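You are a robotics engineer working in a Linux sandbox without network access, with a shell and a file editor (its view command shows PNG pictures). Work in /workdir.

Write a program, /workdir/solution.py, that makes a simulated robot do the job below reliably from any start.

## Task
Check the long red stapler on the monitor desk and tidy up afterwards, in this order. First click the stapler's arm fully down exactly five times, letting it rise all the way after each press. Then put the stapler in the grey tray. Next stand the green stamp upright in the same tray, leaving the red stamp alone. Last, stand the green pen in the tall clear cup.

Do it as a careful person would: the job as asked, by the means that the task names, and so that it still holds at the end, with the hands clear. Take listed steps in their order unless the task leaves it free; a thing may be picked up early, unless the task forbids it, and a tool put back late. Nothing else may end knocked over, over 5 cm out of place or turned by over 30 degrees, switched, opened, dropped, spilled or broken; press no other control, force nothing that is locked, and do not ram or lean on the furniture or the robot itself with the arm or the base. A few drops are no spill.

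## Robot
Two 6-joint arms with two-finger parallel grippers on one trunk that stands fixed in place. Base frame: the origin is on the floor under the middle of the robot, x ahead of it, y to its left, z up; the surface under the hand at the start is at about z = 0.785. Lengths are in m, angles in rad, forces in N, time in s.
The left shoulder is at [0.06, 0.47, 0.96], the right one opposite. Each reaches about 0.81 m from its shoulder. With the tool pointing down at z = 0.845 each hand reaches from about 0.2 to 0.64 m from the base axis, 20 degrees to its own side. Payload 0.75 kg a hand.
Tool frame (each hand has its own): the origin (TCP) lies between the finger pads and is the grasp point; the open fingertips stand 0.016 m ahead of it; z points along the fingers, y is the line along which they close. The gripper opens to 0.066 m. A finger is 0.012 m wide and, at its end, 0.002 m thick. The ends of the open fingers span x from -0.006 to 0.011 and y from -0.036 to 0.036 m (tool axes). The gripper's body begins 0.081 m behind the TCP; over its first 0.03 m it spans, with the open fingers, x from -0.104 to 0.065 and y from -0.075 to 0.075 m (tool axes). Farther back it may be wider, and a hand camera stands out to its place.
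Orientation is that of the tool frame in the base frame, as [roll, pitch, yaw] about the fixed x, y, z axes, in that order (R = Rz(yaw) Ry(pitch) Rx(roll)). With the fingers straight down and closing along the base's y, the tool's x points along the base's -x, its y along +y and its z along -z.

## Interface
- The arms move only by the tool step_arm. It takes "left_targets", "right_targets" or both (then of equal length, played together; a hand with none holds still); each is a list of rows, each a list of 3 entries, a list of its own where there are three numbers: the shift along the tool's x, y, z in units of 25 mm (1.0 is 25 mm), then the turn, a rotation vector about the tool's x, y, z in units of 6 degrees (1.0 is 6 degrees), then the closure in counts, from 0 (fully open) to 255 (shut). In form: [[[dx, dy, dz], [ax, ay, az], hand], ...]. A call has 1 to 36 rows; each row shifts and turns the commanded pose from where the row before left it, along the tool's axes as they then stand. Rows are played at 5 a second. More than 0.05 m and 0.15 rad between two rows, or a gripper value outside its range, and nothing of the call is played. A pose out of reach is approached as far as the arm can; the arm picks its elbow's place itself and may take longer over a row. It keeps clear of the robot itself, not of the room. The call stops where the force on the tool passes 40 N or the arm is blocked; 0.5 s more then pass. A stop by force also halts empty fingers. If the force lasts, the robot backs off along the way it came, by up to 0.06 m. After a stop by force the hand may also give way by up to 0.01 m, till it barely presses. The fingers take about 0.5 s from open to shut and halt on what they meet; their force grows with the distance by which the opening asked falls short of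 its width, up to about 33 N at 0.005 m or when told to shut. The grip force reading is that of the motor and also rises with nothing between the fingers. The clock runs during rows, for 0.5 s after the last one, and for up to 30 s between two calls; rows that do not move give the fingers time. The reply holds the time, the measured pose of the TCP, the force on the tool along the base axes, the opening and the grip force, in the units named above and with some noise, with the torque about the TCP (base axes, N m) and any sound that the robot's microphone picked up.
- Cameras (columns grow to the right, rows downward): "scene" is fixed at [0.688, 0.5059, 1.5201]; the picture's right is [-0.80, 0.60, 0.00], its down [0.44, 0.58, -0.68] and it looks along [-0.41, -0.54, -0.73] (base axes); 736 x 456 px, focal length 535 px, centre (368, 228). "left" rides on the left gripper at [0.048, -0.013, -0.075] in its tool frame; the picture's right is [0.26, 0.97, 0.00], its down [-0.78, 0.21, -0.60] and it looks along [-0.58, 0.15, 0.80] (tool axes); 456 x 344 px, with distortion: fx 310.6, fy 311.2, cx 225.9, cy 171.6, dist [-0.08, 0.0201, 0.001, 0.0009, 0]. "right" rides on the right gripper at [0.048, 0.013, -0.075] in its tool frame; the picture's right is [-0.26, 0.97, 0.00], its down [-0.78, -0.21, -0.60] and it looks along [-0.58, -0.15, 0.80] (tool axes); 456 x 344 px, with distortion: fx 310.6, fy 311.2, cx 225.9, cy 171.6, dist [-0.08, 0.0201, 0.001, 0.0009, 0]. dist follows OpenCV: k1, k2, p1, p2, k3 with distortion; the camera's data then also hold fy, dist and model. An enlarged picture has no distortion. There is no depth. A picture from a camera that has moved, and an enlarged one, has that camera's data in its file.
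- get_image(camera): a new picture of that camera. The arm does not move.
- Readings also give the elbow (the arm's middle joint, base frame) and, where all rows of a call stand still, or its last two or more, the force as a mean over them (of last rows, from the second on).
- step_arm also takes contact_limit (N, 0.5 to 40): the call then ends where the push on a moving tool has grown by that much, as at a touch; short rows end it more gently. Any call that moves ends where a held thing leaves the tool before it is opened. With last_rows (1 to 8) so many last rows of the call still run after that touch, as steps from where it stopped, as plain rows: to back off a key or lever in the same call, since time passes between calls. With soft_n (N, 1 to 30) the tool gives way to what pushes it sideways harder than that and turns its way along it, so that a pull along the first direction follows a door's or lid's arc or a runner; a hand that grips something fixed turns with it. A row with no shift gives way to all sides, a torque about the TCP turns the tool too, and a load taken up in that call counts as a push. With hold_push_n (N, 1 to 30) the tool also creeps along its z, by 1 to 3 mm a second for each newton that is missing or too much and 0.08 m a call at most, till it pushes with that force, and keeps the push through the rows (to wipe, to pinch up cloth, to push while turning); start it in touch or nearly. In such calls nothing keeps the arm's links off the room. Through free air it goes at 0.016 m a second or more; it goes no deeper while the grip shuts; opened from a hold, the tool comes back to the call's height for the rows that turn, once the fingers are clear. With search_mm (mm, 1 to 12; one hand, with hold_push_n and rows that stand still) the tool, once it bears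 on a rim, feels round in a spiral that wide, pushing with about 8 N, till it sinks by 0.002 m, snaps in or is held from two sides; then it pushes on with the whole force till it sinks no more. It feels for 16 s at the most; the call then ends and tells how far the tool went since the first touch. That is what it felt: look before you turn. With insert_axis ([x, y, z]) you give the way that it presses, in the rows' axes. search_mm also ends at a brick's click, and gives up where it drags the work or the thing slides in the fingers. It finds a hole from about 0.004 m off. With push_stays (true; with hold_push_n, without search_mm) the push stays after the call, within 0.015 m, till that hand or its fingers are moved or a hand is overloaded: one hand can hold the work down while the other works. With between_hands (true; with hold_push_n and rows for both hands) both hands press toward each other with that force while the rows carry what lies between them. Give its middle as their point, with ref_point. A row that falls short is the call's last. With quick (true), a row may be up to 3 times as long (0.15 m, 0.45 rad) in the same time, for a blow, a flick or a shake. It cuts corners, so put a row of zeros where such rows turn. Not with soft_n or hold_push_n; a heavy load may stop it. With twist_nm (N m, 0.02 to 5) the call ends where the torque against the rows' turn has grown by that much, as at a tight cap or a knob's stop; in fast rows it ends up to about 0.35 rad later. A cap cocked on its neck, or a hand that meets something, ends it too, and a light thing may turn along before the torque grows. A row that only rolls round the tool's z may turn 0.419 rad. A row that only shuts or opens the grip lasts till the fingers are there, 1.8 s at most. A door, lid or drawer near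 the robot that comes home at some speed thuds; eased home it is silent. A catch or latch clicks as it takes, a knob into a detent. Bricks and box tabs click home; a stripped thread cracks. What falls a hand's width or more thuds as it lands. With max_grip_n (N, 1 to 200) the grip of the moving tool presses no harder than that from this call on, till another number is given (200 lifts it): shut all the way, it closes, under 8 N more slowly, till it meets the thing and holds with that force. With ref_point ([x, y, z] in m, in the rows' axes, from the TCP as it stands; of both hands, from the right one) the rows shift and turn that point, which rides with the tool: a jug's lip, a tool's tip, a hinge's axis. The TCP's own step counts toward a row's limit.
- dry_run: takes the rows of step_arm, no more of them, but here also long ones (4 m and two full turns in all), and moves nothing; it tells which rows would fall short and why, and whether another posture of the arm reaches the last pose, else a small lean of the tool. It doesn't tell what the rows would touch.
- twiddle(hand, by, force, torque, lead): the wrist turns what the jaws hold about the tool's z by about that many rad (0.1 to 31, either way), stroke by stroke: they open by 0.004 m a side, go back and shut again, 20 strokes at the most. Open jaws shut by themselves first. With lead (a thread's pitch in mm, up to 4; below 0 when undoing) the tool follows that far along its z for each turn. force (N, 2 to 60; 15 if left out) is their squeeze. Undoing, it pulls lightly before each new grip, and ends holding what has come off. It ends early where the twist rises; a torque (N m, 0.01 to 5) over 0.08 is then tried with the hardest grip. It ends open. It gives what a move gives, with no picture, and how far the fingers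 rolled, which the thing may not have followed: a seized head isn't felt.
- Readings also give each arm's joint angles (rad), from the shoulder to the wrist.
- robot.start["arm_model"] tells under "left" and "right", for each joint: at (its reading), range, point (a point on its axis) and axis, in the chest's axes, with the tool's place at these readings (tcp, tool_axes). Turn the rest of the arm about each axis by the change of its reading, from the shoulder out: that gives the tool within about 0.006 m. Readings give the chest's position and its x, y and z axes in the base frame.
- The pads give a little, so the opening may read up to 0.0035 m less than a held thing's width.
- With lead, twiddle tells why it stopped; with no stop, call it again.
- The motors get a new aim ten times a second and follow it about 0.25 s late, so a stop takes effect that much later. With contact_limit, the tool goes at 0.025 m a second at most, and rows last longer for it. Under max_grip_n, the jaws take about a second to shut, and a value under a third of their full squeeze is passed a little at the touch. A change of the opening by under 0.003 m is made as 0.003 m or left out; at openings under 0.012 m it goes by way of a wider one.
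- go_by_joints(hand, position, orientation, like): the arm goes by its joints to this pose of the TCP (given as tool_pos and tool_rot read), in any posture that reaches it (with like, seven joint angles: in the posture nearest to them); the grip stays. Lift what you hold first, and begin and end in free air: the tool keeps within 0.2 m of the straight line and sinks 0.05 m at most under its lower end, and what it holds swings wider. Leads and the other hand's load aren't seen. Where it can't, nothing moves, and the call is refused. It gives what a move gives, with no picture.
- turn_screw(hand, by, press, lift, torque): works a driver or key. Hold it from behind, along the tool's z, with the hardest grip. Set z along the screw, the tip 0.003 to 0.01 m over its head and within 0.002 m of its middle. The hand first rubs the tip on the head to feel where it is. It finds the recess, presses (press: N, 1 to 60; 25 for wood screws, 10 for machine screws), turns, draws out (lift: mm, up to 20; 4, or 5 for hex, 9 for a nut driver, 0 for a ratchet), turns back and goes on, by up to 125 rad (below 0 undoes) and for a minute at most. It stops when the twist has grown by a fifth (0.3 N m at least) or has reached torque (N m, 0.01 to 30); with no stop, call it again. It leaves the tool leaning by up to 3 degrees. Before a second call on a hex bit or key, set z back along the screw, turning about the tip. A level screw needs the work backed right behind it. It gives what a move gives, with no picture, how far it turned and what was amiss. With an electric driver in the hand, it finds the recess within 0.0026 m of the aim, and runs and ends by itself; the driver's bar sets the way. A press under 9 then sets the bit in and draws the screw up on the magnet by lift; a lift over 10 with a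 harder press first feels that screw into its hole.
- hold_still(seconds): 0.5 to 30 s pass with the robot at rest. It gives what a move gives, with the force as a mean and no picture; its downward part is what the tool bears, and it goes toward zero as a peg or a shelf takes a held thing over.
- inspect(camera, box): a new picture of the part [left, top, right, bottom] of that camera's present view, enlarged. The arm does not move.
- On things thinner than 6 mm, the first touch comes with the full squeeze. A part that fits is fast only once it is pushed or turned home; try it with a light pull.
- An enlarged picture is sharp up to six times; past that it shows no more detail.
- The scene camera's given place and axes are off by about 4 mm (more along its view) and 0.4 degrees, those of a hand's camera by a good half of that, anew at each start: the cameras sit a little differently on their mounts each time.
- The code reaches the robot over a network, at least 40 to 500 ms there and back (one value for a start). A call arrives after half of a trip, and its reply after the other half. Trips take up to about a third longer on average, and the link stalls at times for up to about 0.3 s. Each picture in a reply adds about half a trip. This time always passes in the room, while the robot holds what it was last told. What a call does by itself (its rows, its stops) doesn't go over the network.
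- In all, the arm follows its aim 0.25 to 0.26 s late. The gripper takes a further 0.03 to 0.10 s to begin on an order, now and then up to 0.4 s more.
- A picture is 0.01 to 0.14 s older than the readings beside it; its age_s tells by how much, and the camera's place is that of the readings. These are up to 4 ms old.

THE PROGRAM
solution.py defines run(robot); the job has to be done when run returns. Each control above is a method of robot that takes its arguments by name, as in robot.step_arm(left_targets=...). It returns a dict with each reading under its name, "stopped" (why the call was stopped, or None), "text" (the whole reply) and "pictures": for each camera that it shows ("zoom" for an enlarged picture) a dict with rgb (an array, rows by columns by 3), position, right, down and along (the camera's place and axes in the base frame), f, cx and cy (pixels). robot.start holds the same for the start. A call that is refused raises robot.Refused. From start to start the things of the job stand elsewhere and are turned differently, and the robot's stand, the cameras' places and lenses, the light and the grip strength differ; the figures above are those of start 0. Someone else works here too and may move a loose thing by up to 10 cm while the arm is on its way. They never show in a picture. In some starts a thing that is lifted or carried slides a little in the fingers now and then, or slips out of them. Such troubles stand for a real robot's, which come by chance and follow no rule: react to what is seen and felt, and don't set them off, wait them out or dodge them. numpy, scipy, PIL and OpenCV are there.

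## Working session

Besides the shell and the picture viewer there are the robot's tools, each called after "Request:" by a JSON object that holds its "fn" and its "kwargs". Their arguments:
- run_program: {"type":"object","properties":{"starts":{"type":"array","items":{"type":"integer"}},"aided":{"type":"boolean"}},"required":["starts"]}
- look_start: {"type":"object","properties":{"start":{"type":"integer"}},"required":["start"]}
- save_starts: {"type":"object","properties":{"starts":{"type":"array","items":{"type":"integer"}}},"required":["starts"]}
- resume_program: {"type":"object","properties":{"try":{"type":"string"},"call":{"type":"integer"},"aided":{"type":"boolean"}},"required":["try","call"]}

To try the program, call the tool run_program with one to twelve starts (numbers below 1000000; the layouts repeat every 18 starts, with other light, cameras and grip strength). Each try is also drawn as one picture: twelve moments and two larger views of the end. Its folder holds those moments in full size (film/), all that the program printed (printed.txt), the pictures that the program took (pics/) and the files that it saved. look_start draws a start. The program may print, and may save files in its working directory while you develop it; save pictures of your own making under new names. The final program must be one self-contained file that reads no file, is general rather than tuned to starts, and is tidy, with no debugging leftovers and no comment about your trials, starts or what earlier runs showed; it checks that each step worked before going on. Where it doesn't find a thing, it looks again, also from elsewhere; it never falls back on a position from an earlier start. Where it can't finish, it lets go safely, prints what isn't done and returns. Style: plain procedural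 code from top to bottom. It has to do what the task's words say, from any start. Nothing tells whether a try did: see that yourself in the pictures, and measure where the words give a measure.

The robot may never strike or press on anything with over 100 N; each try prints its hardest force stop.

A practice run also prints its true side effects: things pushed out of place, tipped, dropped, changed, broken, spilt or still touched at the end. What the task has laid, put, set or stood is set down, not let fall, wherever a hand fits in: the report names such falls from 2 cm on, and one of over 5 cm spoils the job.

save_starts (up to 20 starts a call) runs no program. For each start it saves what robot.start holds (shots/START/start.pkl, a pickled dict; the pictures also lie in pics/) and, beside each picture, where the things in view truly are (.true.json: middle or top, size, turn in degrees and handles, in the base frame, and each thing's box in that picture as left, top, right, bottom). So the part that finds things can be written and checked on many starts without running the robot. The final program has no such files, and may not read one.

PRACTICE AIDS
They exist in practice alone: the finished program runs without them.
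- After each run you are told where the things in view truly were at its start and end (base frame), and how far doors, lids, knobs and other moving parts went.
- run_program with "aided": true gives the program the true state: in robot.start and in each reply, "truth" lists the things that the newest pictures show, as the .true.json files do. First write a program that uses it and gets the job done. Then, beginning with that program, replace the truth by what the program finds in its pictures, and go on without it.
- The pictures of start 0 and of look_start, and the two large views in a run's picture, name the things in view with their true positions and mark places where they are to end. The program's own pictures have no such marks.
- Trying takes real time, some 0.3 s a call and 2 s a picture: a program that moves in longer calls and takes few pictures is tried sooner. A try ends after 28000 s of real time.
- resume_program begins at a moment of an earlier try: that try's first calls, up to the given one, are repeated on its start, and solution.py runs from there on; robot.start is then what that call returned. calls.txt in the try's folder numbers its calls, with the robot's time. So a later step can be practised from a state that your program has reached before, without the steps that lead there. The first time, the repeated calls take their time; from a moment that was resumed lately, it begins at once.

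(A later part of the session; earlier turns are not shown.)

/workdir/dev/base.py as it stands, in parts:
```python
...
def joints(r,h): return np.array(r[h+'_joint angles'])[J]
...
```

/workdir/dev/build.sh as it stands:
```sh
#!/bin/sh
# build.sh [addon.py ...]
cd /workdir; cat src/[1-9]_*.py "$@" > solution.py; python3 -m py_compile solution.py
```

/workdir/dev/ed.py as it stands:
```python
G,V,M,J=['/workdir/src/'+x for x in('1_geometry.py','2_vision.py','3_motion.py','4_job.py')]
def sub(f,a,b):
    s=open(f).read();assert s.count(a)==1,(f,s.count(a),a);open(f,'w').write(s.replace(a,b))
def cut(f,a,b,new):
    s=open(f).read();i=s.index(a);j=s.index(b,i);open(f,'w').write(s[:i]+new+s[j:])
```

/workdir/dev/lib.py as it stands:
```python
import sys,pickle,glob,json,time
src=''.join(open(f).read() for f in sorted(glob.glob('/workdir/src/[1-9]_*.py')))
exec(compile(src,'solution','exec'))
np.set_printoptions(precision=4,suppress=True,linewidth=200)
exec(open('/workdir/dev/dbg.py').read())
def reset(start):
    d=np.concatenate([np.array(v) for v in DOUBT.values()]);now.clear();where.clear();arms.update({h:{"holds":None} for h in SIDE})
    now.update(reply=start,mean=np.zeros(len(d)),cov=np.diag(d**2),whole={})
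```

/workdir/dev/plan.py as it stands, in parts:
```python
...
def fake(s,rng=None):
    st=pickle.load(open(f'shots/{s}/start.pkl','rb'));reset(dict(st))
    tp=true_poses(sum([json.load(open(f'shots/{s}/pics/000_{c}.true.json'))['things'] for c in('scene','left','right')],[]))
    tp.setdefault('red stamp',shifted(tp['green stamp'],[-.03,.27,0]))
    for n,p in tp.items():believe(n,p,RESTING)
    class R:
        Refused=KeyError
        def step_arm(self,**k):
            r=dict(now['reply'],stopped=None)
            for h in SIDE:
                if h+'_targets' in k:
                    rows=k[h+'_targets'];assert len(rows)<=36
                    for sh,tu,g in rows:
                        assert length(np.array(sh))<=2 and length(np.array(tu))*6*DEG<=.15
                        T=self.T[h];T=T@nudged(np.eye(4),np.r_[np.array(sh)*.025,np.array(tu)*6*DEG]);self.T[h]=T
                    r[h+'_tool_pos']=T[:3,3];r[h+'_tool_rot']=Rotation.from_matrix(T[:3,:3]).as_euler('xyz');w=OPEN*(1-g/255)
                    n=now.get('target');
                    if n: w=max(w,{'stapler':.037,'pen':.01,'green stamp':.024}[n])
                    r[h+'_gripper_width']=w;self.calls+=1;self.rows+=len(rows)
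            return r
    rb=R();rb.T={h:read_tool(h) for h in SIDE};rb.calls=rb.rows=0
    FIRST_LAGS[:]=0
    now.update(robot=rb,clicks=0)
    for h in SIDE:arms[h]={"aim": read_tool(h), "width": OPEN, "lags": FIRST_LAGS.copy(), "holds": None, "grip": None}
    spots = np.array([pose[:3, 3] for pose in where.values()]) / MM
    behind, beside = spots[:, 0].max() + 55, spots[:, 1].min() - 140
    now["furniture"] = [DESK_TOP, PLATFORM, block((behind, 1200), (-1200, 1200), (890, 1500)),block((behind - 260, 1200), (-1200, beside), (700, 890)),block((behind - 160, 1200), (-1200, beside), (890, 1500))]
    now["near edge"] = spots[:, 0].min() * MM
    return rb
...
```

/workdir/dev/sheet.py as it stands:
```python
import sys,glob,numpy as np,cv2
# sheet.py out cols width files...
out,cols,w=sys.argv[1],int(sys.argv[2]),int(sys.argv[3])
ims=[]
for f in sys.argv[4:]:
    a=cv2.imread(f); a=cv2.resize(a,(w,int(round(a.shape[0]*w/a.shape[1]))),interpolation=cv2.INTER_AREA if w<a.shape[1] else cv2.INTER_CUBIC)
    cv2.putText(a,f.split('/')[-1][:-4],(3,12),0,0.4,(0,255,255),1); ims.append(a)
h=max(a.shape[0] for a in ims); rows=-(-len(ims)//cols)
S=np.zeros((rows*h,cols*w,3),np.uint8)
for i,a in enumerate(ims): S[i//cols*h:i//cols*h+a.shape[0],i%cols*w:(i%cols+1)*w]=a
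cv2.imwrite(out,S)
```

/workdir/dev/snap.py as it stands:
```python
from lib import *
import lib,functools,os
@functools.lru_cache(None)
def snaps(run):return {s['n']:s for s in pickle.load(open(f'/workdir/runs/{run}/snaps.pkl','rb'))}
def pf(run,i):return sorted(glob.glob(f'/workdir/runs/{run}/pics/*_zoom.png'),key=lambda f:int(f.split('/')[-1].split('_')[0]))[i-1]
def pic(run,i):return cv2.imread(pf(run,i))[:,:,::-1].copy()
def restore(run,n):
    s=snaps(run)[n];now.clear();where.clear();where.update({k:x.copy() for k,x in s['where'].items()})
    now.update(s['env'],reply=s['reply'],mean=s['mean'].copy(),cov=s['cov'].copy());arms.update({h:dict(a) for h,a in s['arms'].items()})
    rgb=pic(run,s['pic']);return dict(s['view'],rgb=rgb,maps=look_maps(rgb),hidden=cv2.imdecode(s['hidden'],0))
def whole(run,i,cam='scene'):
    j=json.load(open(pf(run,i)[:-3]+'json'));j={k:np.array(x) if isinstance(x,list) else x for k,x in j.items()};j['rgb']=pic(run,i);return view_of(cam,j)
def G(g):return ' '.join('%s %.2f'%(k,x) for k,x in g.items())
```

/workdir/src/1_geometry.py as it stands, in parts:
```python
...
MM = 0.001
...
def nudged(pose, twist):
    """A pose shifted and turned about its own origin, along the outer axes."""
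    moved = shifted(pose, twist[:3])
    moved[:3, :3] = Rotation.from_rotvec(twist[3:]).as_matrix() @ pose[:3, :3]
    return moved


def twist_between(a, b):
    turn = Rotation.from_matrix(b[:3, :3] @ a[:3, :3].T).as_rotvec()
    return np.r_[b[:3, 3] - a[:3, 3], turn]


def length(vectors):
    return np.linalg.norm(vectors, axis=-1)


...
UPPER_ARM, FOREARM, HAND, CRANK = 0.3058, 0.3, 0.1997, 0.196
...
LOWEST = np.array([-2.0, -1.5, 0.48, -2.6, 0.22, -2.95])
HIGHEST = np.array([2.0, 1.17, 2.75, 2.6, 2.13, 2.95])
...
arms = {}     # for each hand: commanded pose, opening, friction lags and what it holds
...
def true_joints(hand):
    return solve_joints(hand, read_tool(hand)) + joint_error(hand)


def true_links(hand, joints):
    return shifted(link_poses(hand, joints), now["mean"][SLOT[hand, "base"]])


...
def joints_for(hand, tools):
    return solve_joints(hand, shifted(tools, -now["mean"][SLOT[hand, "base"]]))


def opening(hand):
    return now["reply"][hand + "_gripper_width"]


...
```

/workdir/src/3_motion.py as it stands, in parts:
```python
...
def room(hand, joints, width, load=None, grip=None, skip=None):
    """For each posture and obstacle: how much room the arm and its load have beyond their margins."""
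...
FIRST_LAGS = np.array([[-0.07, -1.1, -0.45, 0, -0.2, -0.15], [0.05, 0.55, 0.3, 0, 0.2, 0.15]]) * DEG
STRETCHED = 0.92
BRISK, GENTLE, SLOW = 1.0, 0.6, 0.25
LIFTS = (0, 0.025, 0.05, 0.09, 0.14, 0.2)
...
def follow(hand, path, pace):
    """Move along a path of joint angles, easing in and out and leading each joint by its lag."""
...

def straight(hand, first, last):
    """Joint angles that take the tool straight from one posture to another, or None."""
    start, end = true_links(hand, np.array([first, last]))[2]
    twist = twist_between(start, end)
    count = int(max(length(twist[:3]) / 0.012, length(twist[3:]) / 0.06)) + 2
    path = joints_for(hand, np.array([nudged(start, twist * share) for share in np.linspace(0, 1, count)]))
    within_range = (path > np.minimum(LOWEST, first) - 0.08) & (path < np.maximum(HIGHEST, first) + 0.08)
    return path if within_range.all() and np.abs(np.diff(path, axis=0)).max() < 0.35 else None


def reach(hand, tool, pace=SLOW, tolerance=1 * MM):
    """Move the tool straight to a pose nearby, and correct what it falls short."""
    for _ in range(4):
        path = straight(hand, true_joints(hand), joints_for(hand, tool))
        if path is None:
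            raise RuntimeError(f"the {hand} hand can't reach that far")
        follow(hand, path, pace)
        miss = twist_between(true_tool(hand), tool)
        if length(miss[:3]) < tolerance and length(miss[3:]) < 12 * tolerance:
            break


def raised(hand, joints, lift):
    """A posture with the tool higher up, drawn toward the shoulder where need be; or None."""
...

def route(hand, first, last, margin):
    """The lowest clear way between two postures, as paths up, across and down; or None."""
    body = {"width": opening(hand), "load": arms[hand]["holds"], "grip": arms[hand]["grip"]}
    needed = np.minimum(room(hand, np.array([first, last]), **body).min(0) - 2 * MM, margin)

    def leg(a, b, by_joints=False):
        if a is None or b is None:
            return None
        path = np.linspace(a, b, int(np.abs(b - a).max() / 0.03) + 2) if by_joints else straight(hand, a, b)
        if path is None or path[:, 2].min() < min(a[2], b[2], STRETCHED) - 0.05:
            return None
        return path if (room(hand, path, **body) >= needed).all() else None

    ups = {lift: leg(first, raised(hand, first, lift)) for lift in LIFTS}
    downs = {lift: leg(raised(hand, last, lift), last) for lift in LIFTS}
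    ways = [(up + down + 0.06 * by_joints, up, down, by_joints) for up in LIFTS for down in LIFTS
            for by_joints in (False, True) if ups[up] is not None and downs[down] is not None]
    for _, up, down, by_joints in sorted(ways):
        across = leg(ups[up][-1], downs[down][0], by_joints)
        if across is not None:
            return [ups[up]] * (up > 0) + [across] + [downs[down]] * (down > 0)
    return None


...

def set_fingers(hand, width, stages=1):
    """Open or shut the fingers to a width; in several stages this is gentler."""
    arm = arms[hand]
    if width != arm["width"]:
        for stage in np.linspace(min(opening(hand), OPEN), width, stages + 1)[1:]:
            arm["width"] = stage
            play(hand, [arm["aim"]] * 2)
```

```bash
cd /workdir && python3 - <<'E'
import sys;sys.path.append('dev')
from ed import *
cut(M,'def route(','def set_fingers','''def drawn_in(hand, joints, lift):
    """Two paths that bend a nearly straight arm: up from the shoulder, then down from the elbow.

    Turning against each other there, the two joints' friction would read as a force that stops the arm.
    """
    bend = STRETCHED + 0.12 - joints[2]
    swing = bend / 2 + 0.02 + lift / (UPPER_ARM + FOREARM)
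    corners = np.tile(joints, (3, 1))
    corners[1:, 1:3] += [[-swing, -0.01], [0.01 - swing, bend]]
    tool, paths = true_links(hand, joints)[2], []
    for start, end in zip(corners, corners[1:]):
        tools = true_links(hand, np.linspace(start, end, 16))[2]
        tools[:, :3, 3] += HAND * (tool[:3, 2] - tools[:, :3, 2])
        tools[:, :3, :3] = tool[:3, :3]
        paths.append(joints_for(hand, tools))
    return paths


def route(hand, first, last, margin):
    """The lowest clear way between two postures, as paths up, across and down; or None."""
    body = {"width": opening(hand), "load": arms[hand]["holds"], "grip": arms[hand]["grip"]}
    needed = np.minimum(room(hand, np.array([first, last]), **body).min(0) - 2 * MM, margin)

    def checked(*paths):
        fine = all(path is not None and possible(path, first) and (room(hand, path, **body) >= needed).all()
                   for path in paths)
        return list(paths) if fine else None

    def leg(a, b, by_joints=False):
        if a is None or b is None:
            return None
        path = np.linspace(a, b, int(np.abs(b - a).max() / 0.03) + 2) if by_joints else straight(hand, a, b)
        return checked(path) if path[:, 2].min() > min(a[2], b[2], STRETCHED) - 0.05 else None

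    ups = {lift: checked(*drawn_in(hand, first, lift)) if first[2] < STRETCHED and last[2] > STRETCHED
           else leg(first, raised(hand, first, lift)) for lift in LIFTS}
    downs = {lift: leg(raised(hand, last, lift), last) for lift in LIFTS}
    ways = [(up + down + 0.06 * by_joints, up, down, by_joints) for up in LIFTS for down in LIFTS
            for by_joints in (False, True) if ups[up] and downs[down]]
    for _, up, down, by_joints in sorted(ways):
        across = leg(ups[up][-1][-1], downs[down][0][0], by_joints)
        if across:
            return [path for path in ups[up] + across + downs[down] if np.ptp(path, axis=0).max() > 0.005]
    return None


def travel(hand, tool):
    """Move the tool to a pose, around whatever is in the way."""
    first, last = true_joints(hand), joints_for(hand, tool)
    if np.abs(last - first).max() < 0.02:
        return
    paths = route(hand, first, last, 15 * MM) or route(hand, first, last, 2 * MM)
    if not paths:
        raise RuntimeError(f"the {hand} arm has no clear way")
    for path in paths:
        follow(hand, path, GENTLE if arms[hand]["holds"] else BRISK)


''')
cut(M,'def straight(','def reach(','''def straight(hand, first, last):
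    """Joint angles that take the tool straight from one posture to another."""
    start, end = true_links(hand, np.array([first, last]))[2]
    twist = twist_between(start, end)
    count = int(max(length(twist[:3]) / 0.012, length(twist[3:]) / 0.06)) + 2
    return joints_for(hand, np.array([nudged(start, twist * share) for share in np.linspace(0, 1, count)]))


def possible(path, first):
    """Whether a path is smooth and keeps to the joints' ranges, or at least to those it starts from."""
    within_range = (path > np.minimum(LOWEST, first) - 0.08) & (path < np.maximum(HIGHEST, first) + 0.08)
    return within_range.all() and np.abs(np.diff(path, axis=0)).max() < 0.35


''')
sub(M,'''        if path is None:
            raise RuntimeError(f"the {hand} hand can't''','''        if not possible(path, path[0]):
            raise RuntimeError(f"the {hand} hand can't''')
sub(M,"fine = all(path is not None and possible(path, first) and (room(hand, path, **body) >= needed).all()\n                   for path in paths)","fine = all(possible(path, first) and (room(hand, path, **body) >= needed).all() for path in paths)")
sub(M,"STRETCHED = 0.92","STRETCHED = 0.88")
sub('/workdir/dev/plan.py',"now.update(robot=rb,clicks=0)","now.update(robot=rb,clicks=0,whim=0,dice=np.random.default_rng(0))")
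E
dev/build.sh dev/dbg.py dev/log.py; (python3 dev/plan.py 0 1 2 3 4 5 6 7 8 > /tmp/p1.txt 2>/dev/null &  python3 dev/plan.py 9 10 11 12 13 14 15 16 17 > /tmp/p2.txt 2>/dev/null; wait); cat /tmp/p1.txt /tmp/p2.txt | awk '{print $1,$(NF-2),$(NF-1),$NF}' | tr '\n' ';'; grep -h '!!!' /tmp/p?.txt; echo; grep -n "tidy green" -A45 runs/008_start3/log.txt | grep -v "see " | cut -c1-200 | head -34
```

```text
0 81 830 15s;1 99 940 18s;2 82 857 16s;3 83 780 14s;4 84 900 21s;5 79 770 13s;6 81 836 15s;7 81 803 15s;8 85 915 19s;9 79 762 15s;10 81 770 13s;11 82 761 15s;12 103 1000 22s;13 97 937 15s;14 99 897 15s;15 84 877 15s;16 84 893 18s;17 101 907 16s;
153: 188.8 c114 == tidy green stamp
154- 188.8 c114 == find tray
156- 188.8 c115  look tray True moved [-0.  0. -0.] [-0. -0.  0.] at [ 411.7 -203.7  784.8] err [0.4 0.2]
157- 188.8 c115 == find green stamp
159- 188.8 c116  look green stamp True moved [0.2 0.  0. ] [0. 0. 0.] at [512.5 -20.9 785.1] err [ 0.3 -0.1]
161- 188.8 c117 == pick_up green stamp
162- 188.8 c117 PLAN green stamp right tilt -30 turn -90 [ 0.  0. 52.] 
163- 194.7 c118  travel l [ 249.2  264.5 1129.6] miss [ 0.4 -0.7  1. ] 0.6deg q [-0.8 -0.6  2.  -0.   1.2  0. ] w66.0
164- 202.6 c119  travel r [487.2 -20.9 880.4] miss [ 1.3 -7.3 -3.6] 1.2deg q [ 1.   0.8  0.9 -0.5  1.1 -2. ] w66.0
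167- 202.6 c121  look green stamp True moved [ 0.2  0.1 -0. ] [-0. -0.  0.] at [512.5 -20.9 785.1] err [0.5 0.1]
168- 210.1 c125  reach r [501.5 -20.8 856.1] miss [0.7 2.3 6.1] 0.6deg F [12.5 17.5 -0.9] w66.0
170- 210.1 c126  look green stamp True moved [ 0.  0. -0.] [-0.  0. -0.] at [512.5 -20.9 785.1] err [0.5 0.1]
171- 216.5 c130  reach r [512.5 -20.9 837.1] miss [ 0.4 -0.4  0.4] 0.2deg F [-1.1 -0.7 -1.7] w66.0
172- 220.3 c133  fingers r 0 ->47.1 23.0
173- 224.7 c135  reach r [512.9 -20.3 862.5] miss [0.3 0.5 3. ] 0.4deg F [-0.5  0.5 -8.2] w47.3
174- 224.7 c135 == set_down green stamp
187- 224.7 c138  look green stamp True moved [ 1.3 -0.4 21.6] [ 0.7 11.6 -0.3] TCP in thing [-0.6  2.9 71.3] held
188- 228.9 c139  travel l [ 189.6  221.1 1132.2] miss [-0.1 -0.8  1.1] 0.4deg q [-1.1 -0.6  2.  -0.   1.2  0. ] w66.0
189- 228.9 c139 == find tray
191- 228.9 c140  look tray True moved [ 0.1 -0.  -0. ] [-0. -0.  0.] at [ 411.  -203.9  784.8] err [0.4 0.3]
192- 245.6 c143  travel r [ 363.8 -224.5  894. ] miss [-2.4 -1.9 -4.4] 1.3deg q [ 0.8  0.4  1.6 -0.2  1.4 -0.5] w47.1
194- 245.6 c144  look tray True moved [-0.1  0.  -0. ] [-0. -0. -0.] at [ 410.9 -203.9  784.8] err [0.3 0.2]
198- 245.6 c147  look green stamp True moved [ 1.4 -0.   0.9] [ 0.2  0.7 -0. ] TCP in thing [-0.9  2.2 71.7] held
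--
281: 355.8 c217 == tidy green stamp
282- 355.8 c217 == find tray
284- 355.8 c218  look tray True moved [ 0.  0. -0.] [-0. -0.  0.] at [ 411.1 -203.6  784.7] err [-0.4  0.4]
285- 355.8 c218 == find green stamp
287- 355.8 c219  look green stamp True moved [ 0.1  0.1 -0.1] [0. 0. 0.] at [ 365.8 -220.8  788.9] err [0.3 0.2]
288- 355.8 c219 == tidy pen
289- 355.8 c219 == find cup
291- 355.8 c220  look cup True moved [ 0.1 -0.1  0. ] [-0. -0. -0.] at [398.1  66.6 785.5] err [ 0.6 -0.4]
292- 355.8 c220 == find pen
294- 355.8 c221  look pen True moved [-0.3  0.3 -0.3] [-0. -0.  0.] at [390.   63.8 858.8] err [ 2.4 -1.2]
```

```bash
cd /workdir && sed -n '174,215p' runs/008_start3/log.txt | cut -c1-150 | sed -n '2,3p;11,14p;22,42p'; cat dev/t22.py
```

```text
 224.7 c138  see v051 right f292 gre+77/55 cup?100/6
 224.7 c138  see v052 scene f2417 gre-18/52 tra?33/5
 224.7 c138  see v060 right f292 gre-32/53 cup?100/6
 224.7 c138  see v061 scene f2417 gre?7/23 tra?0/5
 224.7 c138  see v062 left f1318 gre+77/48
 224.7 c138  look green stamp True moved [ 1.3 -0.4 21.6] [ 0.7 11.6 -0.3] TCP in thing [-0.6  2.9 71.3] held
 245.6 c147  see v065 right f292 sta+100/59 gre+98/69 tra+89/58
 245.6 c147  see v066 scene f2175 sta+96/81 gre+100/50 tra?75/38
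 245.6 c147  see v067 left f1352 sta+100/73 gre+100/48 tra+94/28
 245.6 c147  look green stamp True moved [ 1.4 -0.   0.9] [ 0.2  0.7 -0. ] TCP in thing [-0.9  2.2 71.7] held
 248.7 c148  reach r [ 364.3 -223.9  894.4] miss [-0.2 -0.6  0.7] 0.3deg F [0.4 1.4 4.3] w47.1
 250.8 c149  reach r [ 364.3 -223.9  869.4] miss [0.7 0.5 0. ] 0.2deg F [2.  2.4 4.9] w47.1
 250.8 c150  see v068 scene f967 sta+93/70 gre+100/36 tra+92/81 cup+87/84
 250.8 c150  look tray True moved [-0.1  0.  -0. ] [-0. -0.  0.] at [ 411.  -203.9  784.8] err [0.2 0.2]
 250.8 c153  see v069 right f292 sta+100/56 gre+100/67 tra+95/34
 250.8 c153  see v070 scene f2245 sta+93/70 gre+97/50 tra?78/36
 250.8 c153  see v071 left f1404 sta+98/70 gre+100/58 tra+95/31
 250.8 c153  look green stamp True moved [0.1 0.1 0.1] [-0.1 -0.   0.1] TCP in thing [-0.9  2.  71.8] held
 253.8 c154  reach r [ 364.5 -223.7  869.5] miss [ 0.2 -0.3  0.8] 0.5deg F [-9.8 -7.9  0.2] w47.1
 259.8 c158  reach r [ 364.5 -223.7  859.5] miss [-0.8 -0.4 -1. ] 0.2deg F [ 6.1  4.8 10.9] w47.1
 264.7 c161  fingers r 0.066 ->66.0 0.0
 268.0 c162  reach r [ 369.6 -208.6  908.3] miss [0.6 2.3 0.7] 0.6deg F [-1.1 -1.8 -8.9] w66.0
 272.1 c163  travel r [ 258.2 -308.2 1100.7] miss [ 0.5  3.2 -2.8] 1.0deg q [ 0.7 -0.4  1.8 -0.   1.6  0. ] w66.0
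 272.1 c163 == find tray
 272.1 c164  see v072 scene f967 sta+95/100 gre+100/100 tra+90/91 cup+87/84
 272.1 c164  look tray True moved [-0.   0.1 -0. ] [-0.  -0.   0.1] at [ 411.1 -203.7  784.8] err [0.3 0.4]
 272.1 c164 == find green stamp
from snap import *
rows=[]
for a in sys.argv[1:]:
    r,n=a.split(':');n=int(n);r=r if '_' in r else '007_start'+r
    views=[restore(r,k) for k in (n,n+1,n+2)];restore(r,n);name=[x['holds'] for x in arms.values() if x['holds']][0]
    h=holder(name);g0=arms[h]['grip'];ok=measure_grip(name,views);print(a,ok,np.round(twist_between(g0,arms[h]['grip'])*[1e3,1e3,1e3,57,57,57]))
    rows.append(np.hstack([cv2.resize((255*(draw(v,{name:where[name]})/255.)**.7).astype(np.uint8),(456,300)) for v in views]))
if len(rows)%2:rows.append(rows[0]*0)
cv2.imwrite('/tmp/a.png',cv2.resize(np.vstack([np.hstack(rows[i:i+2]) for i in range(0,len(rows),2)]),None,fx=.72,fy=.72,interpolation=cv2.INTER_AREA)[:,:,::-1])
```

```bash
cd /workdir && d=runs/008_start3; python3 dev/sheet.py /tmp/a.png 3 456 $d/v051.jpg $d/v052.jpg $d/v053.jpg $d/v065.jpg $d/v066.jpg $d/v067.jpg
```

```text
(no output)
```

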